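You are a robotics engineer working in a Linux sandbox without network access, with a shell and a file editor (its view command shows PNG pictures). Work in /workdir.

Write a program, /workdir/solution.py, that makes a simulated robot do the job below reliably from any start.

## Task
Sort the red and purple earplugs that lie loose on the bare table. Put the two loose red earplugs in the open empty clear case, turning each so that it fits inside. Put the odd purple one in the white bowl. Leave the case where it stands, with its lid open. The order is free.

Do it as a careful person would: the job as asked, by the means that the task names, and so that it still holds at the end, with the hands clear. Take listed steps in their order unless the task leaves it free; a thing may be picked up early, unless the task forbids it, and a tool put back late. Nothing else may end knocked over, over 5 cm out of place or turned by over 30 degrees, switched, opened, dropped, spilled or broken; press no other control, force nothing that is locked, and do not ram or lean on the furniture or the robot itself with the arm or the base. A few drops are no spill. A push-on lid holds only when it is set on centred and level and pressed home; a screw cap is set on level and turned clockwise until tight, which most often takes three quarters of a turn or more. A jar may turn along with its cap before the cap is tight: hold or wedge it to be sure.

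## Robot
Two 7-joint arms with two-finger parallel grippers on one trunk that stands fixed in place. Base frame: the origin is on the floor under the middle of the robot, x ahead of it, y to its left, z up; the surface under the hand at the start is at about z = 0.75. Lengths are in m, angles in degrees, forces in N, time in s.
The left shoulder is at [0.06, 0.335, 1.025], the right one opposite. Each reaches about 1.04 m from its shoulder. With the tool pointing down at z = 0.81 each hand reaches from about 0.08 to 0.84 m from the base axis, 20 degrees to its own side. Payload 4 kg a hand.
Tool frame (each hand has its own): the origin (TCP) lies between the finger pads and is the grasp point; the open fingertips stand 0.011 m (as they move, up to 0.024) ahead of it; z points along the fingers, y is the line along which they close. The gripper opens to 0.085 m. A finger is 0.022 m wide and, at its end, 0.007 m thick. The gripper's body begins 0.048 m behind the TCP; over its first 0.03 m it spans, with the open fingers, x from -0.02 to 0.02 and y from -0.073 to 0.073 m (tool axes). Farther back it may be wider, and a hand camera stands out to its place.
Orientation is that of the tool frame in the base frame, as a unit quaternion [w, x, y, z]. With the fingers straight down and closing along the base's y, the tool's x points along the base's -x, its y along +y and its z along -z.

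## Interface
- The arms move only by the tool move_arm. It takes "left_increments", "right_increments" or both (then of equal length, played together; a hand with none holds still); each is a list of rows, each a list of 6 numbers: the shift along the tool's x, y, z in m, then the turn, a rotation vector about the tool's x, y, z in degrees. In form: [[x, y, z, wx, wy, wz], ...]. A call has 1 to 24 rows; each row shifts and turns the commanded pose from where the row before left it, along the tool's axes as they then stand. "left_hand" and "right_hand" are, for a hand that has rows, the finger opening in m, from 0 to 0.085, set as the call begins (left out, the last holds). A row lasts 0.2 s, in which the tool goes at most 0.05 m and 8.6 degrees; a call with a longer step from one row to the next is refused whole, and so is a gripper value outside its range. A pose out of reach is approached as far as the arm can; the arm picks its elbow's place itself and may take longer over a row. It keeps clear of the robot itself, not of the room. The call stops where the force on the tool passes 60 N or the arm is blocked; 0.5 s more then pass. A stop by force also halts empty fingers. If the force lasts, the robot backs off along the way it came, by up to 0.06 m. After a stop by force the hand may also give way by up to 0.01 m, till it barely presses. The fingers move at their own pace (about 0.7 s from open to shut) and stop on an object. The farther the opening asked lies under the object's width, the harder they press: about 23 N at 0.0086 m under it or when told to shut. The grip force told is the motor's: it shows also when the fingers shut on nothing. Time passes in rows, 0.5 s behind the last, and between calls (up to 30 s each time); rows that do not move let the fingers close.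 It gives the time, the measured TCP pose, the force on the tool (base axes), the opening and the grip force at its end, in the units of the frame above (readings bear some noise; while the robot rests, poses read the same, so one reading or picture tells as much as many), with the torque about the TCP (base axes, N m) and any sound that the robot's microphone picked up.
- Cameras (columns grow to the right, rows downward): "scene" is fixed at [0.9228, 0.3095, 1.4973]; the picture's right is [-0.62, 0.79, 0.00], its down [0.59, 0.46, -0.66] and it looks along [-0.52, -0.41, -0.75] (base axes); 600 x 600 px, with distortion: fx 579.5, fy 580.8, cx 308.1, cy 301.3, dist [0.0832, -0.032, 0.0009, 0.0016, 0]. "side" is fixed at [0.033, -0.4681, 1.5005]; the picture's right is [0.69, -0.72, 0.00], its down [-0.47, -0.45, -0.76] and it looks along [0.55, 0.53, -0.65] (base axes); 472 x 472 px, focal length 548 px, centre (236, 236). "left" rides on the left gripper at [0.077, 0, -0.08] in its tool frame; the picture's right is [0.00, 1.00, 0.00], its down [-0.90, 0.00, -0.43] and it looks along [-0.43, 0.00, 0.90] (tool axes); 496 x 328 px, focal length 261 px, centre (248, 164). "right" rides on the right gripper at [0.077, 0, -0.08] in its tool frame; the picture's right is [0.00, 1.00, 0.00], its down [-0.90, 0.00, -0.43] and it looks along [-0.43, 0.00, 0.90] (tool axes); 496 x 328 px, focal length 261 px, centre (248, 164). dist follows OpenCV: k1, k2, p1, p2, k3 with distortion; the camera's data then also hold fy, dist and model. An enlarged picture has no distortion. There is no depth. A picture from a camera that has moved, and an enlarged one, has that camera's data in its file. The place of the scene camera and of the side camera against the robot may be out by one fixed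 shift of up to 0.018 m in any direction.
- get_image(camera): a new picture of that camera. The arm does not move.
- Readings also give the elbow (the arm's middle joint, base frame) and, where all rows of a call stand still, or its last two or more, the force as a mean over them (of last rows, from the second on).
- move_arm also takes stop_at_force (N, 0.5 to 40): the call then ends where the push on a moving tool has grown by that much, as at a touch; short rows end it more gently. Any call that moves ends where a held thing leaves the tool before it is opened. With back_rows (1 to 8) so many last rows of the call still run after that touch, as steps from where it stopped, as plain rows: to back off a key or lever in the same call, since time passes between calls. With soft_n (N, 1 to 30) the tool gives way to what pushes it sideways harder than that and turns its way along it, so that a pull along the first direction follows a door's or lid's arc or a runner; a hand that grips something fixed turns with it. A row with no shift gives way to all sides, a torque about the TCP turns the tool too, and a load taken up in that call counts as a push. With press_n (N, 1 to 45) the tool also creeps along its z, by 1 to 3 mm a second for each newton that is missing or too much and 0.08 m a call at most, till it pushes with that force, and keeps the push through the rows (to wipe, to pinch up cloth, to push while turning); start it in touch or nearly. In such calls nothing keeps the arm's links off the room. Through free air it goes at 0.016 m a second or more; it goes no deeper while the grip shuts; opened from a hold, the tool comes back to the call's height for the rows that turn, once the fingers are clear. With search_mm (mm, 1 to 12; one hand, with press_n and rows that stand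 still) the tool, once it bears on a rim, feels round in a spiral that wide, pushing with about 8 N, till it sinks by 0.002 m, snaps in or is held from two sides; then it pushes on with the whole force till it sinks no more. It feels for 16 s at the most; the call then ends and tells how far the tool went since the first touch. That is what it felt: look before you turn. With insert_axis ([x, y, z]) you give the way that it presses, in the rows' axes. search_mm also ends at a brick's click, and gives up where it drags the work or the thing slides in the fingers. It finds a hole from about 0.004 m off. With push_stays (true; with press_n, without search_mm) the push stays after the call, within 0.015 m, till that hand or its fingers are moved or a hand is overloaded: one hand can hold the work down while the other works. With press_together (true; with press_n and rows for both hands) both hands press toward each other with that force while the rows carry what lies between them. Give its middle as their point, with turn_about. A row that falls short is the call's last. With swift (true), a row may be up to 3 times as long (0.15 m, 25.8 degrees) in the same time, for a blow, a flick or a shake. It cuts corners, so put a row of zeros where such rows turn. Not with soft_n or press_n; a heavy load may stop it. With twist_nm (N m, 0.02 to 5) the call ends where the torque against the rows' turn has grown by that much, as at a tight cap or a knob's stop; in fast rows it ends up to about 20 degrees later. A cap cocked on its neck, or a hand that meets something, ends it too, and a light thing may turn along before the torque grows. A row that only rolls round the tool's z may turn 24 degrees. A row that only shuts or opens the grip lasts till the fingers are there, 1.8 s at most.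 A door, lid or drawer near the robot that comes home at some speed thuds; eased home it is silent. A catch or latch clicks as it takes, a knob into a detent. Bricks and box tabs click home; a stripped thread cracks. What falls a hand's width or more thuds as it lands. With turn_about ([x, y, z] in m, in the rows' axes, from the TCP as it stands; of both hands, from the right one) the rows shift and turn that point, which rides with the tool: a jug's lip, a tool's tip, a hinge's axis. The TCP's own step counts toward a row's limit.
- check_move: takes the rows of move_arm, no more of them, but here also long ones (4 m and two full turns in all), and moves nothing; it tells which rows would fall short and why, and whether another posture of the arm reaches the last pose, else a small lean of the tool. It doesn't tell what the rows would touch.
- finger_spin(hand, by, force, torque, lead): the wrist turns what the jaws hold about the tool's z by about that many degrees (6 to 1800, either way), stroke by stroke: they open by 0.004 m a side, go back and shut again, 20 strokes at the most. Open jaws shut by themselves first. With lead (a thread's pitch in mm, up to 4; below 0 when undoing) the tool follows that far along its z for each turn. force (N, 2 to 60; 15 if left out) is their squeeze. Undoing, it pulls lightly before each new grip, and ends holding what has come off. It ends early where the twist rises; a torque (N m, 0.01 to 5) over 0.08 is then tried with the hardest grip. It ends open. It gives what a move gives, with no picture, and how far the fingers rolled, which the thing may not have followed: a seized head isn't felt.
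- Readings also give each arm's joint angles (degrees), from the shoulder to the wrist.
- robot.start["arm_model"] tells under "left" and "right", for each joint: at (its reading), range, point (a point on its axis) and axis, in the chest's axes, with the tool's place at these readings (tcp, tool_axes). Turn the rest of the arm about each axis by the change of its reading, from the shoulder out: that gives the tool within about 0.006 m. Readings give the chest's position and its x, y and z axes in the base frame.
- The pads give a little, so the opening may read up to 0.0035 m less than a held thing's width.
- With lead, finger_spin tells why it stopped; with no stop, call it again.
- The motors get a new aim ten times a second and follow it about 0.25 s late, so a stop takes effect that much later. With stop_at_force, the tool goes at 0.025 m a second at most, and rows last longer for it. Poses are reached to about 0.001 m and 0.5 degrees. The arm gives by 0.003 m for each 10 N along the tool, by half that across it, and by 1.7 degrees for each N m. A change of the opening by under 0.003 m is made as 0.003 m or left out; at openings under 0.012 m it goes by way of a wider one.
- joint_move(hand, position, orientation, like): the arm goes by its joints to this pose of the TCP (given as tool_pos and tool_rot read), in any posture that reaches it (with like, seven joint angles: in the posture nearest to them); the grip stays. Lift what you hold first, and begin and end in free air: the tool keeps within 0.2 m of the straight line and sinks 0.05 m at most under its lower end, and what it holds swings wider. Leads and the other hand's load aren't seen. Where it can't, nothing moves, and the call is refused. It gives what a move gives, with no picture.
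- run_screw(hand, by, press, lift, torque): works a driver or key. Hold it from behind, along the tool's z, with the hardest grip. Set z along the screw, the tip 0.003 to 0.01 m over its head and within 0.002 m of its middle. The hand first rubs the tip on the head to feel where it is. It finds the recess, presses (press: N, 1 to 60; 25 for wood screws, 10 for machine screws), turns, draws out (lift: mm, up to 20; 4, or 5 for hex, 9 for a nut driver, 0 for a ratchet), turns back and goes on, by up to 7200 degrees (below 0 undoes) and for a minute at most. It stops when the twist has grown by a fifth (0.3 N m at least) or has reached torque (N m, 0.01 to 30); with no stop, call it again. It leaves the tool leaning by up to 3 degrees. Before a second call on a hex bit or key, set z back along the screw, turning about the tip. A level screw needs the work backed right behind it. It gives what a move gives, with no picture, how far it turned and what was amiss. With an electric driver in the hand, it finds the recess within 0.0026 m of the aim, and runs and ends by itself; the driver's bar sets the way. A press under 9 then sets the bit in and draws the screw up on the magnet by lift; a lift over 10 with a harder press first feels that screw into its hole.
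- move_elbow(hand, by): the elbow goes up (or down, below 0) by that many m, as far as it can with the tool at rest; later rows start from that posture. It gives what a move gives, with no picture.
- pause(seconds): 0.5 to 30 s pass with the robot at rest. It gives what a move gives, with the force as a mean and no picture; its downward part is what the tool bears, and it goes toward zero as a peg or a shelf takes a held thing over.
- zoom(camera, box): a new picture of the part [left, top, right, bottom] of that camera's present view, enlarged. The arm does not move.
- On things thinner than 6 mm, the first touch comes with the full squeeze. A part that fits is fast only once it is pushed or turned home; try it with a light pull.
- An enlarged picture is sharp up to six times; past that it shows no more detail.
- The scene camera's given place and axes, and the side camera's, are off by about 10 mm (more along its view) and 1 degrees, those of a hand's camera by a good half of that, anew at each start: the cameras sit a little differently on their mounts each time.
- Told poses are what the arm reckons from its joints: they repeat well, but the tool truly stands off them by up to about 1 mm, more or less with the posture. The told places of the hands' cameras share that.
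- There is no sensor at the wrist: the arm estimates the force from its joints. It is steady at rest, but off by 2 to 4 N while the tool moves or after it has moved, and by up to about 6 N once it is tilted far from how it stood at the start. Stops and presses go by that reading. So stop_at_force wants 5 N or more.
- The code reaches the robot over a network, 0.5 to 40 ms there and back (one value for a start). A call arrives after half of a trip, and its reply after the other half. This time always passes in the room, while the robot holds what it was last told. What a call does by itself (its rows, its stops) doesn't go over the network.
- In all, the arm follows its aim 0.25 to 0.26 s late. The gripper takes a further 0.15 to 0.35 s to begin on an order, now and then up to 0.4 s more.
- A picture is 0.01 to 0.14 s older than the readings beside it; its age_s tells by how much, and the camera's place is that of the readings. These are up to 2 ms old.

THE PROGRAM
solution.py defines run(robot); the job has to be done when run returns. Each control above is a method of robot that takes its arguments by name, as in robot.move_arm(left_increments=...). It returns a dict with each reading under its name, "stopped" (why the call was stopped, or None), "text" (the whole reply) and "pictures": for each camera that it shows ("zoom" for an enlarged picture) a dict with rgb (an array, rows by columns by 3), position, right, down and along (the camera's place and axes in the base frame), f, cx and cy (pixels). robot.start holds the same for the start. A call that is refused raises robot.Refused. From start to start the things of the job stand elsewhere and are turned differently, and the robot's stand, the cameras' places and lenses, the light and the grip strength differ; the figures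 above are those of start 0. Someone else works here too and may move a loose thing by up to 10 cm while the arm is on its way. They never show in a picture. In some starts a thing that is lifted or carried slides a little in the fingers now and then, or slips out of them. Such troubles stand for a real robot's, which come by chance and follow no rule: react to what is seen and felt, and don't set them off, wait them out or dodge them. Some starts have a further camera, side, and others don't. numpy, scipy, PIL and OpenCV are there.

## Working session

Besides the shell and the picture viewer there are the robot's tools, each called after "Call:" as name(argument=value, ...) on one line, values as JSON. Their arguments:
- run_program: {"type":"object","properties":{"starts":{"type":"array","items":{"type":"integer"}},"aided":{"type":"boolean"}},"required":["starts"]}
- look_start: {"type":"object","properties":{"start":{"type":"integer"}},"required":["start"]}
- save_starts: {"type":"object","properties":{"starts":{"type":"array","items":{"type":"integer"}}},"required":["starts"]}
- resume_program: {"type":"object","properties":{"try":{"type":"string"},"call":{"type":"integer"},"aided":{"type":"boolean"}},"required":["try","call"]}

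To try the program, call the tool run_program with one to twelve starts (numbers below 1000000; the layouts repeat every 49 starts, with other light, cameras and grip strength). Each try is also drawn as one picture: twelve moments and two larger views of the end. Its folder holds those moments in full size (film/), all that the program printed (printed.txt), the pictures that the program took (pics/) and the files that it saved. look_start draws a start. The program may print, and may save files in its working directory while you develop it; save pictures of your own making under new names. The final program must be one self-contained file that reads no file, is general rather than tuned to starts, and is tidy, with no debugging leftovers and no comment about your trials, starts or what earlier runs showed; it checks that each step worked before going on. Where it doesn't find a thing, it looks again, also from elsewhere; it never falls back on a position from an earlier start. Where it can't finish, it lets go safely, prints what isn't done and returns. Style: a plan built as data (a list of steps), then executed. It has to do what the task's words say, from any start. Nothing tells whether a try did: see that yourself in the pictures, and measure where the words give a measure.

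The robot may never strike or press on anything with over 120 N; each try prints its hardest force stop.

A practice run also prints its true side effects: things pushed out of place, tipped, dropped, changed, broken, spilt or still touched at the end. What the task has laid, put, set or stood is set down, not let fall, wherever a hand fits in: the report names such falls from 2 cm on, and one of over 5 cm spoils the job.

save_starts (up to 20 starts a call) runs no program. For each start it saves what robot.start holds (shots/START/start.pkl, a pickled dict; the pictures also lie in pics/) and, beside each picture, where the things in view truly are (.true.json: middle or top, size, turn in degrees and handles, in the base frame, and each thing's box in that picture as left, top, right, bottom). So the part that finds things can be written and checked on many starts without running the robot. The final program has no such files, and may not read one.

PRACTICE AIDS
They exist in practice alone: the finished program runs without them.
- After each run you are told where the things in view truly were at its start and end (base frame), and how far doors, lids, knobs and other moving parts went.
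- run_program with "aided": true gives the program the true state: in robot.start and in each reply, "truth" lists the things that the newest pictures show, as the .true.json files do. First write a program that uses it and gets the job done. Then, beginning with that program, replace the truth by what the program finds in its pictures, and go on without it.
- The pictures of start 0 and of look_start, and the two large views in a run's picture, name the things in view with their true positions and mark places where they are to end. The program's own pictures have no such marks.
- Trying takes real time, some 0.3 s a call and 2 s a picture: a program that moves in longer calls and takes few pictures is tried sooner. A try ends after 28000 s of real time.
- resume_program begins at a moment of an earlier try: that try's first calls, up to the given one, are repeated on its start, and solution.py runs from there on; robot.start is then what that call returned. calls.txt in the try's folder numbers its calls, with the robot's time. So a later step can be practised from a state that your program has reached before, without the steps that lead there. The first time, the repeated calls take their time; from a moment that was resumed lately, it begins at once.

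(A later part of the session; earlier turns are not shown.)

```bash
cd /workdir && cat dev/p3_job.py
```

```text
# ---------------------------------------------------------------- planning grips, releases and pushes

MAX_YAW = 105.0
GRIP_PLAY = (0.011, 0.0045)  # by which the fingers open wider than the plug: as a rule, and in a tight place
RELEASE_PLAY = 0.008
CLEARANCE = 0.0017
SLOT_OFFSET = 0.0075


def finger_points(narrow, wide, backs=(0.0, 0.006, 0.012)):
    """Points on the fingers' ends as they go from one opening to another, in tool axes from the fingertips."""
    across = np.linspace(narrow / 2, wide / 2 + FINGER_THICKNESS, 5)
    return np.array([[x, side * y, -back] for x in np.linspace(-FINGER_WIDTH / 2, FINGER_WIDTH / 2, 9)
                     for side, y, back in product((-1, 1), across, backs)])


def gripper_points(opening):
    """Points on the outside of the whole gripper and its camera, in tool axes from the fingertips."""
    half = opening / 2
    fingers = ((0.011, half + 0.007, 0.005), (0.011, half + 0.015, 0.018), (0.013, half + 0.015, 0.035))
    body = ((0.018, half + 0.03, 0.046), (0.02, 0.063, 0.085), (0.06, 0.025, 0.09))  # (x, y, way back)
    return np.array([[i * x, j * y, -back] for x, y, back in fingers + body for i, j in product((-1, 0, 1), (-1, 1))]
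                    + [[i * x, 0.0, -back] for x, _, back in body for i in (-1, 1)]
                    + [[0.095, y, -0.095] for y in (-0.025, 0.025)])


def foremost(points, direction):
    """The middle of those points that lie farthest in the direction."""
    reach = points @ direction
    return points[reach > reach.max() - 0.001].mean(axis=0)


@dataclass
class Ground:
    """What lies under the fingers: a floor, perhaps with the case and other plugs on it."""
    floor: float
    case: Case = None
    plugs: tuple = ()

    def height(self, points):
        things = [thing for thing in (self.case, *self.plugs) if thing is not None]
        return np.max([np.full(len(points), self.floor)] + [thing.top(points, 0.0012) for thing in things], axis=0)

    def lowest(self, pose, local):
        """The pose moved up or down till these points of the tool just clear the ground."""
        points = pose.world(local)
        return pose.shifted([0.0, 0.0, (self.height(points) + CLEARANCE - points[:, 2]).max()])


@dataclass
class Grip:
    pose: Pose
    width: float  # of the plug, along the line in which the fingers close
    opening: float
    held: Plug  # in tool axes from the fingertips
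    square: bool  # whether the plug will lie neatly along the pads
    cost: float


def seen_free(views, points):
    """Whether some picture shows bare table right behind each point."""
    return np.any([view.sample(view.wood, points) > 0.5 for view in views], axis=0)


def touch_risk(view, points):
    """Cost of having points of the tool over bulky things, which are as high as a tray and may be as high as a bowl."""
    heights = points[view.sample(view.bulky, points) > 0.3, 2]
    sure = np.clip((TRAY_RIM + 0.004 - heights) / 0.003, 0.0, 1.0).sum()
    return 30.0 * np.tanh(sure) + 0.3 * np.clip((BOWL_RIM + 0.004 - heights) / 0.02, 0.0, 1.0).sum()


def grip_choices():
    """(cost, yaw from the plug's axis, pitch, roll, play) of the ways to take a plug, the plainest first."""
    skews = [(skew, (skew / 10) ** 2) for skew in range(-21, 22, 7)]
    skews += [(skew, 12 + abs(skew - 90) / 6) for skew in range(36, 145, 9)]
    return sorted((cost + abs(pitch) / 10 + (roll / 4) ** 2 + 1.5 * tight, skew + side, pitch, roll, play)
                  for (skew, cost), side, pitch, roll, (tight, play)
                  in product(skews, (0, 180), range(-42, 43, 3), range(-9, 10, 3), enumerate(GRIP_PLAY)))


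def plan_grip(hand, plug, ground, overview, misses=()):
    """The best grip on the plug for this hand, or None; grips like the poses that missed are a last resort."""
    best, points = None, plug.points()
    for base_cost, twist, pitch, roll, play in grip_choices():
        if best and best.cost <= base_cost:
            break
        aim = Pose.tilted(plug.yaw + twist, pitch, roll).shifted(plug.centre)
        if abs(aim.yaw) > MAX_YAW or not hand.reaches(aim):
            continue
        base_cost += 20 * sum(gap(miss.tip, aim.tip) < 0.012 and abs(wrap(miss.yaw - aim.yaw, 180)) < 25
                              for miss in misses)
        square = abs(wrap(twist, 180)) < 25
        width = np.ptp(points @ aim.axes[:, 1])
        fingers = finger_points(SQUEEZE, width + play)
        for slide in (0.0, -0.004, 0.004, -0.008, 0.008):
            pose = ground.lowest(aim.shifted(at_height(slide * heading(aim.yaw), 0.0)), fingers)
            x, _, z = pose.local(plug.spine()).T
            cover = np.clip(-z / 0.0035, 0.0, 1.0) * np.clip((FINGER_WIDTH / 2 - np.abs(x)) / 0.002, 0.0, 1.0)
            hold = cover.mean() if square else cover.min()
            if hold < 0.15 or not hand.reaches(pose):
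                continue
            risk = touch_risk(overview, pose.world(gripper_points(width + play)))
            cost = base_cost + abs(aim.yaw) / 90 + 5 * (1 - hold) + 100 * abs(slide) + risk
            if best is None or cost < best.cost:
                axis = plug.axis @ pose.axes * [1, not square, 1]
                held = Plug(plug.colour, pose.local(plug.centre) * [1, 0, 1], bearing(axis), elevation(axis))
                best = Grip(pose, 2 * PLUG_RADIUS if square else width, width + play, held, square, cost)
    return best


def plan_release(hand, grip, places, ground, max_tilt=90, max_lean=45):
    """The best pose that has the held plug just over one of the (point, yaw, cost) places, or None."""
    held, choices = grip.held, []
    for (point, yaw, extra), side, pitch, roll in product(places, (0, 180), range(-39, 40, 3), range(-21, 22, 3)):
        if abs(wrap(yaw + side + held.yaw)) < MAX_YAW and np.hypot(pitch, roll) < max_lean:
            pose = Pose.tilted(yaw + side + held.yaw, pitch, roll)
            axis = pose.axes @ held.axis
            if abs(elevation(axis)) <= max_tilt:
                cost = extra + abs(pitch) / 15 + abs(roll) / 8 + abs(elevation(axis)) / 6 + abs(pose.yaw) / 180
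                choices.append((cost, point, pose.yaw + wrap(yaw - bearing(axis), 180), pitch, roll))
    fingers = finger_points(SQUEEZE, grip.width - 0.002 + RELEASE_PLAY)
    for _, point, *angles in sorted(choices, key=lambda choice: choice[0]):
        pose = Pose.tilted(*angles)
        pose = ground.lowest(pose.shifted(point - pose.axes @ held.centre), fingers)
        pose = pose.shifted([0.0, 0.0, max(0.0, ground.floor + CLEARANCE - pose.world(held.points())[:, 2].min())])
        if hand.reaches(pose):
            return pose
    return None


def plan_push(hand, spot, shift, ground):
    """The pose that has the leading edge of the shut fingers at the spot, as low as a level push by shift allows."""
    fingers, ends = finger_points(0.0, 0.0), finger_points(0.0, 0.0, backs=[0.0])
    lead = shift / max(np.linalg.norm(shift), 1e-6) - [0.0, 0.0, 1.0]
    choices = []
    for side, pitch, roll in product((0, 90, 180, 270), range(-36, 37, 4), range(-28, 29, 4)):
        pose = Pose.tilted(ground.case.yaw + side, pitch, roll)
        edge = foremost(pose.world(ends), lead)
        pose = pose.shifted(spot - edge)
        pose = ground.lowest(pose, np.vstack([fingers + share * shift @ pose.axes for share in (0.0, 0.5, 1.0)]))
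        if abs(pose.yaw) < MAX_YAW and hand.reaches(pose):
            choices.append((1000 * (pose.tip + edge)[2] + np.hypot(pitch, roll) / 10 + abs(pose.yaw) / 90, pose))
    if not choices:
        raise Setback(f"the {hand.name} hand cannot reach into the case")
    return min(choices, key=lambda choice: choice[0])[1]


def free_slots(case, packed):
    """(point, yaw, cost) of the places in the case where the next plug fits best."""
    if not packed:
        return [(case.centre + at_height(side * SLOT_OFFSET * heading(case.yaw + twist + 90), 0.0),
                 case.yaw + twist, twist / 90) for twist in (0, 90) for side in (-1, 1)]
    outline = np.array([[x, y, 0.0] for x in (-0.0116, 0.0116) for y in (-PLUG_RADIUS, PLUG_RADIUS)])
    neighbour = packed[0].spine()[:, :2]
    slots = []
    for twist, along, aside in product(range(-20, 21, 4), np.arange(-3, 4) / 1000, np.arange(-20, 21) / 2000):
        yaw = packed[0].yaw + twist
        point = case.centre + turn(yaw) @ [along, aside, 0.0]
        spine = point[:2] + np.linspace(-0.009, 0.009, 7)[:, None] * heading(yaw)
        between = np.linalg.norm(spine[:, None] - neighbour, axis=2).min() - 2 * PLUG_RADIUS
        to_wall = case.room(point + outline @ turn(yaw).T).min()
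        slots.append((min(between, to_wall) + 0.1 * (between + to_wall) - 0.02 * abs(along), point, yaw))
    _, point, yaw = max(slots, key=lambda slot: slot[0])
    debug("slot", 1000 * _, 1000 * case.local(point)[:2], wrap(yaw - case.yaw, 180))
    return [(point, yaw, 0.0)]


# ---------------------------------------------------------------- the job

DEEDS = 24  # at most, for one step
PRESSES = 3  # at most, before a plug is taken off the case again
OVERVIEW = (0.015, 0.0, 0.2)  # where a thing lies from the fingertips, for a wide look
CLOSE_UP = (0.015, 0.0, 0.06)  # and for a close one
CLOSE_YAWS = ((-45, 45), (-20, 65), (-65, 20))  # after each setback the next pair is taken
SWEEP = ((0.52, 0.0), (0.74, 0.0), (0.74, 0.28), (0.52, 0.28), (0.52, -0.25), (0.74, -0.25),
         (0.88, -0.12), (0.88, 0.15), (0.40, 0.15), (0.40, -0.15), (0.62, 0.45))
LOOKING_OPENING = 0.022
CARRY_HEIGHT = TABLE + 0.05
OVER_BOWL = BOWL_RIM + 0.01
PRESS_LEVEL = PACKED_TOP + 0.0003
STANDOFF = 0.002  # between the fingers and a plug, before a push
HANDOVER = np.array([0.54, 0.0])  # in easy reach of both hands
KEEP_AWAY = 0.16  # from the case and the bowl, when a plug is laid on the table
CASE_SURE = 0.05  # score in a close picture
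CASE_HINT = 0.012  # and in a wide one
BOWL_SURE = 0.5  # share of the rim
BOWL_HINT = 0.15
NAMES = {"red": "loose red earplug", "purple": "purple earplug", "case": "open case", "bowl": "white bowl"}


@dataclass
class Step:
    goal: str
    colour: str
    home: str
    count: int  # of plugs in this colour that lie in the home after the step


PLAN = [
    Step("the purple earplug in the white bowl", "purple", "bowl", 1),
    Step("the first red earplug in the case", "red", "case", 1),
    Step("the second red earplug in the case", "red", "case", 2),
    Step("the purple earplug still in the white bowl", "purple", "bowl", 1),
]


class Job:
    """What is known of the table, and the deeds that the steps are made of."""

    def __init__(self, robot):
        self.robot = robot
        self.hands = [Hand(robot, "left"), Hand(robot, "right")]
        self.overviews = []
        self.leads = {"red": [], "purple": [], "case": [], "bowl": []}  # where to look first
        self.case = self.bowl = None
        self.inspector = {}  # the hand that last saw into each home
        self.checked = set()  # homes that have been looked into since anything happened to them
        self.at_home = {"case": [], "bowl": []}  # plugs last seen lying in their home
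        self.astray = []  # red plugs on or against the case
        self.slots = []
        self.carrier = self.grip = None
        self.misses = []  # poses in which a grip failed
        self.presses = 0  # on the plug that was last put in the case
        self.handovers = 0  # in the present step

    # -- finding things

    def take(self, hand):
        for other in self.hands:
            if other is not hand:
                other.withdraw()
        return hand

    def handiest(self, point):
        return self.take(min(self.hands, key=lambda hand: gap(hand.shoulder, point) + 0.12 * hand.parked))

    def overview(self, hand, point):
        hand.travel(hand.aimed_at(at_height(point, TABLE), OVERVIEW), tolerance=0.01)
        self.overviews.append(hand.look())
        return self.overviews[-1]

    def loose_plugs(self, view, colour):
        return [plug for plug, _ in find_plugs(view, colour) if plug.doubt < 2
                and all(gap(plug.centre, packed.centre) > 0.02 for packed in self.at_home["case"])]

    def sightings(self, view, kind):
        """(place, merit) of what could be this kind of thing in a picture of the whole table."""
        if kind == "case":
            return [(case.centre, case.score) for case in find_cases(view, *WORK_AREA)[:8]]
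        if kind == "bowl":
            return [find_bowl(view, *WORK_AREA)]
        return [(plug.centre, -plug.doubt) for plug in self.loose_plugs(view, kind)]

    def survey(self, kinds):
        """Note where the fixed cameras show these kinds of things."""
        for hand in self.hands:
            hand.withdraw()
        pictures = [self.robot.get_image(camera=camera)["pictures"][camera]
                    for camera in ("scene", "side") if camera in self.robot.start["pictures"]]
        views = [View(picture, colour_cast(picture)) for picture in pictures]
        for kind in kinds:
            sightings = [sighting for view in views for sighting in self.sightings(view, kind)]
            self.leads[kind] = []
            for place, _ in sorted(sightings, key=lambda sighting: -sighting[1]):
                if all(gap(place, lead) > 0.05 for lead in self.leads[kind]):
                    self.leads[kind].append(place)
        debug("leads", self.leads)

    def places_to_look(self, kind):
        """Where the thing was last seen, then where the fixed cameras see it, then all over the table."""
        yield from list(self.leads[kind])
        self.survey([kind])
        yield from list(self.leads[kind])
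        yield from (at_height(place, TABLE) for place in SWEEP)

    def search(self, kind, look):
        """The first find of look(place), as it is tried at one place after the other."""
        for place in self.places_to_look(kind):
            self.forget(kind, place)
            with suppress(OutOfReach):
                found = look(place)
                if found:
                    return found
        raise Setback(f"the {NAMES[kind]} is not to be seen")

    def remember(self, kind, place):
        self.leads[kind] = [place] + [lead for lead in self.leads[kind] if gap(lead, place) > 0.03]

    def forget(self, kind, place):
        self.leads[kind] = [lead for lead in self.leads[kind] if gap(lead, place) > 0.03]

    def plug_near(self, colour, lead):
        """The likeliest loose plug in this colour that a wide look at the lead shows, or None."""
        plugs = self.loose_plugs(self.overview(self.handiest(lead), lead), colour)
        plugs.sort(key=lambda plug: plug.doubt + 5 * gap(plug.centre, lead), reverse=True)
        for plug in plugs:
            self.remember(colour, plug.centre)
        debug("found", plugs)
        return plugs[-1] if plugs else None

    def close_looks(self, hand, point, radius):
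        views = []
        for yaw in CLOSE_YAWS[hand.setbacks % len(CLOSE_YAWS)]:
            hand.travel(hand.aimed_at(point, CLOSE_UP, yaw))
< truncated lines 307-341 >
...rn(fit.yaw - case.yaw))
                      for view, fit in zip(views, fits)]

    def case_near(self, hand, lead):
        """The same, for the likeliest rim that a wide look at the lead shows."""
        guesses = find_cases(self.overview(self.take(hand), lead), lead[:2] - 0.15, lead[:2] + 0.15)
        debug("case guesses", guesses[:3])
        return self.case_at(hand, guesses[0].centre) if guesses and guesses[0].score > CASE_HINT else None

    def inspect_case(self, hand):
        """Locate the case and see which red plugs lie in it or have caught on it."""
        found = self.case and self.case_at(self.take(hand), self.case.centre)
        self.case, views = found or self.search("case", partial(self.case_near, hand))
        self.remember("case", self.case.centre)
        keep("case", views[0], self.case)
        keep("case", views[1], self.case)
        plugs = plugs_near(views, "red", at_height(self.case.centre, PACKED_LEVEL), 0.032)
        tolerance = 0.0052 if self.presses else 0.004  # a press has just been down to the level of a flat plug
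        self.at_home["case"] = [plug.lying_at(PACKED_LEVEL) for plug in plugs if self.case.holds(plug, tolerance)]
        self.astray = [plug for plug in plugs if not self.case.holds(plug, tolerance)]
        self.forget("red", self.case.centre)
        if len(self.at_home["case"]) < 2:
            self.slots = free_slots(self.case, self.at_home["case"])

    def inspect(self, hand, home):
        {"bowl": self.inspect_bowl, "case": self.inspect_case}[home](hand)
        self.inspector[home] = hand
        self.checked.add(home)

    # -- handling a plug

    def release_for(self, hand, grip, home):
        """The pose in which to let the held plug go in its home, or None if it cannot go there as it is held."""
        if not self.leads[home]:
            return None
        place = self.leads[home][0]
        if home == "bowl":
            yaw = bearing(place - hand.shoulder) - grip.held.yaw
            return plan_release(hand, grip, [(place, yaw, 0.0)], Ground(BOWL_FLOOR + 0.002), max_lean=28)
        if not grip.square:
            return None
        case = self.case or Case(place, 0.0)
        slots = self.slots or free_slots(case, [])
        max_tilt = 8 + 8 * max(1, self.handovers)
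        return plan_release(hand, grip, slots, Ground(CASE_FLOOR, case, self.at_home["case"]), max_tilt)

    def best_hand(self, plug, home):
        """The hand that grips the plug best, and whether it can take it home without setting it down."""
        choices = []
        for hand in self.hands:
            grip = plan_grip(hand, plug, Ground(TABLE), self.overviews[-1], self.misses)
            release = grip and self.release_for(hand, grip, home)
            cost = ((grip.cost if grip else 100 + gap(hand.shoulder, plug.centre))
                    + (np.linalg.norm(release.lean) / 6 if release else 8 * 2 ** self.handovers)
                    + (0.0 if hand.calibrated else 1.5 + 20 * plug.doubt) + 0.5 * (hand.parked + hand.setbacks ** 2))
            choices.append((cost, hand, release is not None))
        _, hand, direct = min(choices, key=lambda choice: choice[0])
        return self.take(hand), direct

    def measure(self, hand, rough):
        """The plug as close pictures show it, and the other plugs round it."""
        seen = [plug for plug, _ in find_plugs(self.overview(hand, rough.centre), rough.colour, rough.centre[2])]
        rough = min((plug for plug in seen if plug.doubt < 2), key=lambda plug: gap(plug.centre, rough.centre),
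                    default=rough)
        views = self.close_looks(hand, rough.centre, 0.04)
        plugs = [plug.lying_at(PLUG_LEVEL) if plug.points()[:, 2].max() < PLUG_LEVEL + PLUG_RADIUS + 0.003 else plug
                 for plug in plugs_near(views, rough.colour, rough.centre, 0.025)]
        if not plugs:
            raise Setback(f"the {rough.colour} earplug is no longer where it was")
        plug, *others = sorted(plugs, key=lambda plug: gap(plug.centre, rough.centre))
        strangers = [plug for plug, _ in find_plugs(views[0], "purple" if plug.colour == "red" else "red")]
        return plug, others, strangers

    def pick(self, hand, plug, others=(), strangers=()):
        """Grip the measured plug and lift it."""
        self.remember(plug.colour, plug.centre)
        ground = Ground(max(TABLE, plug.points()[:, 2].min() - 0.001), self.case, (*others, *strangers))
        grip = plan_grip(hand, plug, ground, self.overviews[-1], self.misses)
        debug("grip", grip, "plug", plug)
        if grip is None:
            raise Setback(f"the {hand.name} hand finds no grip on the {plug.colour} earplug")
        hand.set_opening(grip.opening)
        hand.travel(grip.pose.backed_up_to(max(CARRY_HEIGHT, grip.pose.tip[2] + 0.035)))
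        view = hand.zoom(plug.centre, 0.03)
        patches = [pixels for seen, pixels in find_plugs(view, plug.colour, plug.centre[2])
                   if gap(seen.centre, plug.centre) < 0.02]
        now = patches and fit_plugs([(view, np.vstack(patches))], [plug, *others])[0][0]
        if not now or gap(now.centre, plug.centre) > 0.004 or abs(wrap(now.yaw - plug.yaw, 180)) > 12:
            raise Setback(f"the {plug.colour} earplug has moved")
        debug("last look", 1000 * (now.centre - plug.centre))
        if hand.ease_to(grip.pose.shifted(now.centre - plug.centre)) > 0.004:
            self.misses.append(grip.pose)
            raise Setback(f"the fingers met something beside the {plug.colour} earplug")
        debug("at grip", 1000 * (hand.pose.tip - grip.pose.tip), hand.reading["stopped"])
        hand.close_on(grip.width)
        if not hand.holding:
            self.misses.append(grip.pose)
            raise Setback(f"the fingers closed beside the {plug.colour} earplug")
        self.carrier, self.grip = hand, grip
        self.forget(plug.colour, plug.centre)
        hand.move(hand.above(hand.pose, max(CARRY_HEIGHT, hand.pose.tip[2] + 0.015)), step=0.015)
        keep("lifted", hand.zoom(hand.pose.tip, 0.025), hand.pose, grip.held)
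        self.check_grip()

    def check_grip(self):
        if not self.carrier.holding:
            raise Setback(f"the {self.grip.held.colour} earplug has left the fingers")

    def carry(self, goal):
        """Take the held plug to the goal, low over the table."""
        hand = self.carrier
        way = np.linspace(hand.pose.tip, goal.tip, 30)
        past_bowl = any(gap(point, bowl) < BOWL_RADIUS + 0.04 for point in way for bowl in self.leads["bowl"][:1])
        hand.travel(goal, OVER_BOWL if past_bowl else CARRY_HEIGHT, step=0.025)
        self.check_grip()

    def release(self, pose):
        """Lower the held plug to the pose, let it go and lift the hand."""
        hand, grip = self.carrier, self.grip
        if hand.ease_to(pose) > 0.01:
            raise Setback(f"the {grip.held.colour} earplug could not be lowered all the way")
        debug("release", pose, 1000 * (hand.pose.tip - pose.tip), hand.opening, hand.reading["stopped"])
        self.open_hand()

    def open_hand(self):
        hand, held = self.carrier, self.grip.held
        self.remember(held.colour, at_height(hand.pose.world(held.centre), PLUG_LEVEL))
        self.carrier = self.grip = None
        hand.set_opening(hand.opening + RELEASE_PLAY)
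        hand.move(hand.above(hand.pose, max(TRAVEL_HEIGHT, hand.pose.tip[2])), step=0.012)

    def set_down(self, near):
        """Lay the held plug on a free part of the table, close to this place."""
        spots = table_grid((0.44, -0.25), (0.70, 0.25), 0.01, TABLE).reshape(-1, 3)
        surroundings = spots[:, None] + at_height(np.vstack([circle(r, 16) for r in (0.01, 0.025, 0.04, 0.055)]), 0.0)
        cost = 3 * (1 - seen_free(self.overviews[-8:], surroundings).mean(axis=1))
        cost += np.linalg.norm(spots[:, :2] - near[:2], axis=1)
        for lead in self.leads["case"][:1] + self.leads["bowl"][:1]:
            cost += 8 * np.maximum(KEEP_AWAY - np.linalg.norm(spots[:, :2] - lead[:2], axis=1), 0.0)
        places = [(spots[cost.argmin()], yaw - self.grip.held.yaw, 0.0) for yaw in (-30, 0, 30)]
        pose = plan_release(self.carrier, self.grip, places, Ground(TABLE))
        if pose is None:
            raise Setback("there is no place in reach to lay the earplug down")
        self.carry(pose.raised_to(CARRY_HEIGHT))
        self.release(pose)

    def put_in_bowl(self, pose):
        self.carry(pose.raised_to(OVER_BOWL))
        centre, score = find_bowl(self.carrier.look(), self.bowl[:2] - 0.05, self.bowl[:2] + 0.05)
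        debug("bowl again", 1000 * (centre - self.bowl), score)
        if score < BOWL_SURE or gap(centre, self.bowl) > 0.01:
            raise Setback("the bowl has moved")
        self.release(pose)

    def put_in_case(self, pose):
        hand = self.carrier
        self.carry(pose.backed_up_to(CARRY_HEIGHT).shifted(-0.02 * pose.axes[:, 0] * [1, 1, 0]))
        case = refit_case(hand.zoom(self.case.centre, 0.05), self.case)
        debug("case again", 1000 * (case.centre - self.case.centre), case.yaw - self.case.yaw, case.score)
        if (case.score < 0.55 * self.case.score or gap(case.centre, self.case.centre) > 0.004
                or abs(case.yaw - self.case.yaw) > 4):
            raise Setback("the case has moved")
        keep("carried", hand.zoom(hand.pose.tip, 0.025), hand.pose, self.grip.held)
        correction = case.centre - self.case.centre
        hand.move(pose.shifted(correction + [0.0, 0.0, 0.014]), step=0.015)
        self.check_grip()
        keep("held", hand.zoom(hand.pose.tip, 0.025), hand.pose, self.grip.held)
        self.presses = 0
        self.release(pose.shifted(correction))

    def bring_home(self, home):
        """Put the held plug in its home or, if it cannot go there as it is held, where it can be taken better."""
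        pose = self.release_for(self.carrier, self.grip, home) if home in self.checked else None
        if pose is None:
            self.handovers += 1
            self.set_down(HANDOVER)
            return
        self.checked.discard(home)
        {"bowl": self.put_in_bowl, "case": self.put_in_case}[home](pose)

    def push(self, hand, spot, shift):
        """Lower the shut fingers at the spot, at most to the top of a flat-lying plug, and move them by the shift."""
        self.checked.discard("case")
        pose = plan_push(hand, spot, shift, Ground(PRESS_LEVEL - CLEARANCE, self.case))
        hand.set_opening(0.0)
        hand.travel(pose.shifted([0.0, 0.0, 0.015]), CARRY_HEIGHT, tolerance=0.0015)
        short = hand.ease_to(pose)
        if shift.any() and short < 0.004:
            hand.ease_to(hand.pose.shifted(shift))
        debug("push", pose, 1000 * shift, 1000 * short, hand.reading["stopped"])
        hand.move(hand.above(hand.pose, CARRY_HEIGHT), step=0.012)

    def press_home(self, hand, plug):
        """Push a plug that has caught on the case's wall inward, then press it down."""
        self.presses += 1
        points = plug.points()
        room = self.case.room(points)
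        way = self.case.inward(points[room.argmin()])
        moved = np.zeros(3)
        if room.min() < 0.002:
            moved = way * (0.0035 - room.min())
            self.push(hand, foremost(points, -way) - STANDOFF * way, moved + STANDOFF * way)
        self.push(hand, (points[points[:, 2].argmax()] + plug.centre) / 2 + moved, np.zeros(3))

    def tidy_case(self, hand):
        """Get a plug that is astray at the case to lie right or, where pressing is of no use, take it off again."""
        plug, *others = sorted(self.astray, key=lambda plug: -plug.centre[2]) + self.at_home["case"]
        sunk = self.case.room(plug.centre[None])[0] > 0 and plug.centre[2] < CASE_RIM + PLUG_RADIUS - 0.0005
        if sunk and self.presses < PRESSES:
            self.press_home(hand, plug)
        else:
            self.presses = 0
            self.pick(hand, plug, others)
            self.checked.discard("case")
            self.set_down(self.case.centre)

    def let_go(self):
        """Free the hand after a setback: lay the plug on a free spot or, failing that, right under the hand."""
        hand = self.carrier
        if hand is None:
            return
        with suppress(Setback):
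            hand.play(hand.REST)
            if hand.holding:
                self.set_down(hand.pose.tip)
        with suppress(Setback):
            if self.carrier and hand.holding:
                hand.ease_to(Ground(TABLE, self.case).lowest(hand.pose, finger_points(SQUEEZE, self.grip.opening)))
            if self.carrier:
                self.open_hand()

    # -- carrying out the plan

    def is_done(self, step):
        return step.home in self.checked and len(self.at_home[step.home]) >= step.count

    def fetch(self, step):
        rough = self.search(step.colour, partial(self.plug_near, step.colour))
        hand, direct = self.best_hand(rough, step.home)
        if not hand.calibrated:
            hand.calibrate(rough)
        if step.home not in self.checked and (direct or self.handovers):
            self.inspect(hand, step.home)
        hand.set_opening(LOOKING_OPENING)
        self.pick(hand, *self.measure(self.take(hand), rough))
        self.bring_home(step.home)

    def advance(self, step):
        """Do the deed that comes next on the way to the step's goal."""
        if step.home in self.inspector and step.home not in self.checked:
            self.inspect(self.inspector[step.home], step.home)
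        elif step.home == "case" and self.astray:
            self.tidy_case(self.take(self.inspector["case"]))
        else:
            self.fetch(step)

    def carry_out(self, step):
        self.checked.intersection_update([step.home])
        self.handovers = 0
        for _ in range(DEEDS):
            if self.is_done(step):
                break
            try:
                self.advance(step)
            except (Setback, ValueError, cv2.error) as setback:  # the latter two: a picture with nothing to fit
                print(f"{step.goal}: {setback}")
                for hand in self.hands:
                    hand.setbacks += not hand.parked
                self.checked.discard(step.home)
                self.let_go()
        return self.is_done(step)

    def begin(self):
        for hand in self.hands:
            with suppress(Setback):
                hand.go_to_park()
                hand.set_opening(LOOKING_OPENING)
        with suppress(Setback):
            self.survey(self.leads)

    def finish(self):
        self.let_go()
        for hand in self.hands * 2:
            with suppress(Setback):
                hand.withdraw()


def run(robot):
    job = Job(robot)
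    job.begin()
    done = []
    try:
        for step in PLAN:
            if job.carry_out(step):
                done.append(step)
    finally:
        job.finish()
        for step in PLAN:
            print(f"{'done' if step in done else 'NOT DONE'}: {step.goal}")
```

```bash
cd /workdir && sed -n 300,345p dev/p3_job.py; cat dev/p2_hand.py; cat dev/p0_debug.py; cat dev/flog.sh
```

```text
        debug("found", plugs)
        return plugs[-1] if plugs else None

    def close_looks(self, hand, point, radius):
        views = []
        for yaw in CLOSE_YAWS[hand.setbacks % len(CLOSE_YAWS)]:
            hand.travel(hand.aimed_at(point, CLOSE_UP, yaw))
            views.append(hand.zoom(point, radius))
        return views

    def bowl_near(self, hand, lead):
        """The bowl's middle and a picture of it from above, if a wide look at the lead shows it."""
        view = self.overview(self.take(hand), lead)
        centre, score = find_bowl(view, lead[:2] - 0.15, lead[:2] + 0.15)
        if score > BOWL_HINT and gap(centre, lead) > 0.03:
            view = self.overview(hand, centre)
            centre, score = find_bowl(view, centre[:2] - 0.05, centre[:2] + 0.05)
        debug("bowl", centre, score)
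        return (centre, view) if score > BOWL_SURE else None

    def inspect_bowl(self, hand):
        """Locate the bowl and see whether the purple plug lies in it."""
        self.bowl, view = self.search("bowl", partial(self.bowl_near, hand))
        self.remember("bowl", self.bowl)
        debug("in bowl", area_in_bowl(view, self.bowl, "purple"))
        inside = area_in_bowl(view, self.bowl, "purple") > 0.3
        self.at_home["bowl"] = [Plug("purple", self.bowl, 0.0)] if inside else []

    def case_at(self, hand, point):
        """The case, if two close pictures show it at the point, and those pictures lined up on its rim."""
        views = self.close_looks(hand, at_height(point, CASE_RIM), 0.05)
        guesses = [case for view in views for case in find_cases(view, point[:2] - 0.02, point[:2] + 0.02, 3)]
        if not guesses:
            return None
        pairs = [[fit_case(view, guess, 1.0) for view in views] for guess in guesses]
        guess = max(pairs, key=lambda pair: pair[0].score + pair[1].score)[0]
        a, b = fits = [fit_case(view, guess) for view in views]
        debug("case", a, b, sorted({round(p[0].score + p[1].score, 2) for p in pairs})[-4:])
        if min(a.score, b.score) < CASE_SURE or gap(a.centre, b.centre) > 0.003:
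            return None
        case = Case((a.centre + b.centre) / 2, (a.yaw + b.yaw) / 2, min(a.score, b.score))
        return case, [view.placed(case.world(fit.local(view.position)), view.axes @ turn(fit.yaw - case.yaw))
                      for view, fit in zip(views, fits)]

    def case_near(self, hand, lead):
        """The same, for the likeliest rim that a wide look at the lead shows."""


# ---------------------------------------------------------------- moving

TIP_AHEAD = 0.0243  # of the TCP, at small openings
FINGER_WIDTH = 0.022
FINGER_THICKNESS = 0.007
WRIST_BEHIND = 0.334  # the fingertips
ARM_SPAN = 0.722  # from shoulder to wrist, with the elbow still a little bent
TOUCH_FORCE = 8.0
SQUEEZE = 0.007  # the opening asked for a plug that is held by its sides
CLOSING_STEP = 0.0032
TRAVEL_HEIGHT = TABLE + 0.06
PARK = np.array([0.36, 0.48, 1.0])  # of the left hand; the right one is opposite
PARK_EXIT = np.array([0.45, 0.28, 0.95])
PARK_POSTURE = [-20, 10, 0, 105, 0, 65, 20]
CALIBRATION_LOOKS = ((0, (0.03, 0.0, 0.16)), (0, (0.0, 0.08, 0.08)), (75, (0.05, 0.05, 0.07)), (75, (0.0, 0.0, 0.06)),
                     (0, (0.0, 0.0, 0.06)), (-75, (0.0, 0.0, 0.06)), (-75, (0.05, -0.05, 0.07)))  # (yaw, offset)


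@dataclass
class Pose:
    """The point between the fingertips, the hand camera's bearing, and the fingers' lean from straight down."""
    tip: np.ndarray
    yaw: float = 0.0
    lean: np.ndarray = field(default_factory=lambda: np.zeros(2))

    @classmethod
    def from_reading(cls, position, quaternion):
        axes = Rotation.from_quat(np.roll(quaternion, -1)).as_matrix()
        fingers = axes[:, 2]
        way, lean = bearing(fingers), 90.0 + elevation(fingers)
        return cls(position + TIP_AHEAD * fingers, wrap(way + bearing(axes[:, 0] @ turn(way, lean))),
                   lean * heading(way))

    @classmethod
    def tilted(cls, yaw, pitch, roll):
        """At the origin, leaning by pitch about the line along which the fingers close and by roll across it."""
        return cls(np.zeros(3), wrap(yaw), pitch * heading(yaw) + roll * heading(yaw + 90))

    @cached_property
    def axes(self):
        way = bearing(self.lean)
        return turn(way, np.hypot(*self.lean)) @ turn(self.yaw - way) * [1.0, -1.0, -1.0]

    @property
    def tcp(self):
        return self.tip - TIP_AHEAD * self.axes[:, 2]

    def world(self, local):
        return self.tip + np.asarray(local) @ self.axes.T

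    def local(self, points):
        return (np.asarray(points) - self.tip) @ self.axes

    def shifted(self, shift):
        return Pose(self.tip + shift, self.yaw, self.lean)

    def under(self, z):
        """How far the lower corner of the fingertips lies under this height."""
        return max(0.0, z - self.tip[2] + FINGER_WIDTH / 2 * np.hypot(*self.axes[:2, 2]))

    def raised_to(self, z):
        return self.shifted([0.0, 0.0, self.under(z)])

    def backed_up_to(self, z):
        return self.shifted(self.axes[:, 2] * self.under(z) / self.axes[2, 2])


def rows_between(start, end, step):
    """Rows for move_arm that lead straight from one pose to another."""
    a, b = (np.array([*pose.tip, pose.yaw, *pose.lean]) for pose in (start, end))
    count = int(np.ceil(max(np.linalg.norm((b - a)[:3]) / step, np.linalg.norm((b - a)[3:]) / 6.0, 1.0)))
    poses = [Pose(values[:3], values[3], values[4:]) for values in np.linspace(a, b, count + 1)]
    return [[*(p.axes.T @ (q.tcp - p.tcp)).tolist(),
             *Rotation.from_matrix(p.axes.T @ q.axes).as_rotvec(degrees=True).tolist()]
            for p, q in zip(poses, poses[1:])]


class Hand:
    """One arm with its gripper and its camera."""

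    REST = [[0.0] * 6] * 2

    def __init__(self, robot, name):
        self.robot, self.name = robot, name
        self.mirror = np.array([1.0, 1.0 if name == "left" else -1.0, 1.0])
        self.reading = robot.start
        self.shoulder = robot.start["chest position"] + self.mirror * [0.06, 0.333, 0.0]
        self.lens = View(robot.start["pictures"][name])
        self.cast = colour_cast(robot.start["pictures"][name])
        self.mount = self.pose.local(self.lens.position), self.lens.axes @ self.pose.axes
        self.calibrated = False
        self.parked = False
        self.setbacks = 0
        self.asked = self.opening

    @property
    def pose(self):
        return Pose.from_reading(self.reading[f"{self.name}_tool_pos"], self.reading[f"{self.name}_tool_rot"])

    @property
    def opening(self):
        return self.reading[f"{self.name}_gripper_width"]

    @property
    def holding(self):
        return self.reading[f"{self.name}_grip_force"] > 1.0 or self.opening > self.asked + 0.001

    def call(self, control, **arguments):
        try:
            reply = getattr(self.robot, control)(**arguments)
        except self.robot.Refused as refusal:
            raise Setback(f"{control} was refused: {refusal}") from None
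        self.reading = {**self.reading, **reply}
        return reply

    def reaches(self, pose):
        return np.linalg.norm(pose.world([0.0, 0.0, -WRIST_BEHIND]) - self.shoulder) < ARM_SPAN

    def leaning(self, point, pose_for):
        """The first of pose_for(lean) that is in reach, as the fingers lean ever farther out toward the point."""
        poses = (pose_for(lean * heading(bearing(point - self.shoulder))) for lean in range(50))
        pose = next(filter(self.reaches, poses), None)
        if pose is None:
            raise OutOfReach(f"the {self.name} hand cannot reach {point.round(2)}")
        return pose

    def aimed_at(self, point, offset, yaw=0.0, height=TRAVEL_HEIGHT):
        """The most upright pose that has the point at this offset from the fingertips."""
        def pose_for(lean):
            pose = Pose(point, yaw, lean)
            return pose.shifted(-pose.axes @ offset).backed_up_to(height)
        return self.leaning(point, pose_for)

    def above(self, pose, height):
        return self.leaning(pose.tip, lambda lean: Pose(pose.tip, pose.yaw, pose.lean + lean).raised_to(height))

    def play(self, rows, **options):
        """Run the rows; False if they were stopped."""
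        return not any(self.call("move_arm", **{f"{self.name}_increments": rows[first:first + 24]},
                                 **options)["stopped"] for first in range(0, len(rows), 24))

    def move(self, *poses, step=0.04, tolerance=0.004):
        """Go through these poses and settle on the last one."""
        self.parked = False
        for _ in range(3):
            legs = zip((self.pose, *poses), poses)
            if not self.play([row for leg in legs for row in rows_between(*leg, step)] + self.REST):
                raise Setback(f"the {self.name} hand was stopped: {self.reading['stopped']}")
            poses = poses[-1:]
            miss = np.linalg.norm(self.pose.tip - poses[0].tip)
            if miss < tolerance:
                return
        if miss > tolerance + 0.002:
            raise OutOfReach(f"the {self.name} hand fell {1000 * miss:.0f} mm short")

    def travel(self, goal, height=TRAVEL_HEIGHT, **options):
        """Go up to the height, across, and down to the goal."""
        way = [self.above(pose, height) for pose in (self.pose, goal) if pose.under(height) > 0.002]
        if self.parked:
            way.insert(0, Pose(self.mirror * PARK_EXIT))
        self.move(*way, goal, **options)

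    def ease_to(self, goal):
        """Go gently, no farther than the first firm touch; returns how far the goal still is."""
        remaining = self.pose.tip - goal.tip
        near = goal.shifted(remaining * min(1.0, 0.006 / np.linalg.norm(remaining)))
        for pose, step in ((near, 0.004), (goal, 0.002)):
            if not self.play(rows_between(self.pose, pose, step) + self.REST, stop_at_force=TOUCH_FORCE):
                break
        return float(np.linalg.norm(self.pose.tip - goal.tip))

    def set_opening(self, opening):
        self.asked = float(opening)
        self.play(self.REST, **{f"{self.name}_hand": self.asked})

    def close_on(self, width):
        """Close step by step on a thing of about this width, till it is held lightly."""
        for opening in (*np.arange(width - CLOSING_STEP, SQUEEZE + CLOSING_STEP, -CLOSING_STEP), SQUEEZE):
            self.set_opening(opening)
            debug("shut", opening, self.opening, self.reading[self.name + "_grip_force"])
            if self.holding:
                return

    def go_to_park(self):
        self.call("joint_move", hand=self.name, position=(self.mirror * PARK).tolist(),
                  orientation=[0.0, 1.0, 0.0, 0.0], like=PARK_POSTURE)
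        self.parked = True

    def withdraw(self):
        if not self.parked:
            self.travel(Pose(self.mirror * PARK_EXIT), tolerance=0.02)
            self.go_to_park()

    def mounted(self, view, pose=None, mount=None):
        pose, (place, axes) = pose or self.pose, mount or self.mount
        return view.placed(pose.world(place), axes @ pose.axes.T)

    def look(self):
        return self.mounted(View(self.call("get_image", camera=self.name)["pictures"][self.name], self.cast))

    def zoom(self, point, radius):
        """An enlarged picture of what lies within the radius round the point."""
        lens = self.mounted(self.lens)
        whole = np.array(lens.rgb.shape[1::-1])
        size = whole * np.clip(2 * radius / abs(lens.pixel_size(point)) / whole[1], 0.2, 1.0)
        corner = np.clip(lens.project(point) - size / 2, 0, whole - size)
        box = [int(edge) for edge in (*corner, *(corner + size))]
        return self.mounted(View(self.call("zoom", camera=self.name, box=box)["pictures"]["zoom"], self.cast))

    def calibrate(self, plug):
        """Find out how the camera really sits, from where one plug shows as the hand moves round it."""
        shots = []
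        for yaw, offset in CALIBRATION_LOOKS:
            self.travel(self.aimed_at(plug.centre, offset, yaw))
            view = self.zoom(plug.centre, 0.045)
            found = [(gap(seen.centre, plug.centre), pixels.mean(axis=0))
                     for seen, pixels in find_plugs(view, plug.colour) if seen.doubt < 2]
            if not found:
                raise Setback(f"the {plug.colour} earplug is no longer where it was")
            shots.append((view, self.pose, min(found, key=lambda pair: pair[0])[1]))

        def mount_for(values):
            place, axes = self.mount
            return place + values[:3] / 1000, Rotation.from_rotvec(values[3:6], degrees=True).as_matrix() @ axes

        def misses(values):
            centre, mount = at_height(plug.centre[:2] + values[6:] / 1000, PLUG_LEVEL), mount_for(values)
            views = [(self.mounted(view, pose, mount), pixel) for view, pose, pixel in shots]
            return np.array([(view.project(centre) - pixel) * view.pixel_size(centre) * 1000 for view, pixel in views])

        stiffness = np.array([0.02] * 3 + [0.2] * 3 + [0.0] * 2)
        fit = optimize.least_squares(lambda values: np.append(misses(values), stiffness * values), np.zeros(8),
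                                     loss="soft_l1", f_scale=0.3)
        debug("calibration", self.name, fit.x, np.linalg.norm(misses(fit.x), axis=1))
        if np.sort(np.linalg.norm(misses(fit.x), axis=1))[-2] > 0.9:
            raise Setback(f"the pictures of the {plug.colour} earplug do not agree")
        self.mount, self.calibrated = mount_for(fit.x), True


# ---------------------------------------------------------------- dev only
import pickle as _pickle, time as _time
np.set_printoptions(suppress=True, precision=4, linewidth=250)
_LOG = []
def _fmt(a):
    if isinstance(a, Plug): return f"Plug({a.colour[0]} {(1000*a.centre).round(1)} yaw {wrap(a.yaw):.0f} pitch {a.pitch:.0f} doubt {a.doubt:.1f})"
    if isinstance(a, Case): return f"Case({(1000*a.centre[:2]).round(1)} yaw {wrap(a.yaw):.1f} s {a.score:.3f})"
    if isinstance(a, Pose): return f"Pose({(1000*a.tip).round(1)} yaw {a.yaw:.0f} lean {np.round(a.lean)})"
    if isinstance(a, Grip): return f"Grip({_fmt(a.pose)} open {a.opening:.3f} held {_fmt(a.held)} sq {a.square} cost {a.cost:.1f})"
    if isinstance(a, (list, tuple)): return "[" + ", ".join(_fmt(x) for x in a) + "]"
    if isinstance(a, dict): return "{" + ", ".join(f"{k}: {_fmt(x)}" for k, x in a.items()) + "}"
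    if isinstance(a, np.ndarray): return str(a.round(3 if np.abs(a).max() < 1 and a.shape == (3,) else 2))
    if isinstance(a, float): return f"{a:.4g}"
    return str(a)
_ROBOT = [None, 0, 0.0, None]
def debug(*a):
    with open("log.txt", "a") as f: f.write(f"[{_ROBOT[1]} t{_ROBOT[2]:.0f} c{_time.process_time():.0f}] " + " ".join(_fmt(x) for x in a) + "\n")
def keep(tag, view, *extra):
    _LOG.append((tag, {k: getattr(view, k) for k in ("rgb", "position", "axes", "focal", "middle", "distortion")}, [dict(vars(e)) if hasattr(e, "__dict__") else e for e in extra] + [_ROBOT[3]]))
    _pickle.dump(_LOG, open("keep.pkl", "wb"))
class _Spy:
    def __init__(s, robot): s.r = robot; s.start = robot.start; s.Refused = robot.Refused; s.seen = {}
    def __getattr__(s, name):
        def call(**k):
            r = getattr(s.r, name)(**k); _ROBOT[1] += 1; _ROBOT[2] = r.get("time", _ROBOT[2]); _ROBOT[3] = r.get("truth")
            if r.get("stopped"): debug("STOPPED", name, r["stopped"])
            return r
        return call
_run, _print = run, print
def print(*a):
    debug("PRINT", *a); _print(*a)
def run(robot):
    _run(_Spy(robot))
#!/bin/bash
# dev/flog.sh RUN starts... : the log from the first fault on, shortened
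r=$1; shift
for s in "$@"; do echo == $s; awk '/FAULT \[/{f=1} f' /workdir/runs/${r}_start$s/log.txt | grep -E "TRUTH|push|slot|release|PRINT the|\] grip|FAULT" | sed -E 's/doubt [0-9.]+//g; s/earplug/p/g; s/spare c/C/; s/, 0, \[0\.7[0-9]*, 0\.76[0-9]*\]//; s/stopped in row.*/STOP/; s/ t[0-9]+ c[0-9]+//; s/  +/ /g' | cut -c1-190; done
```

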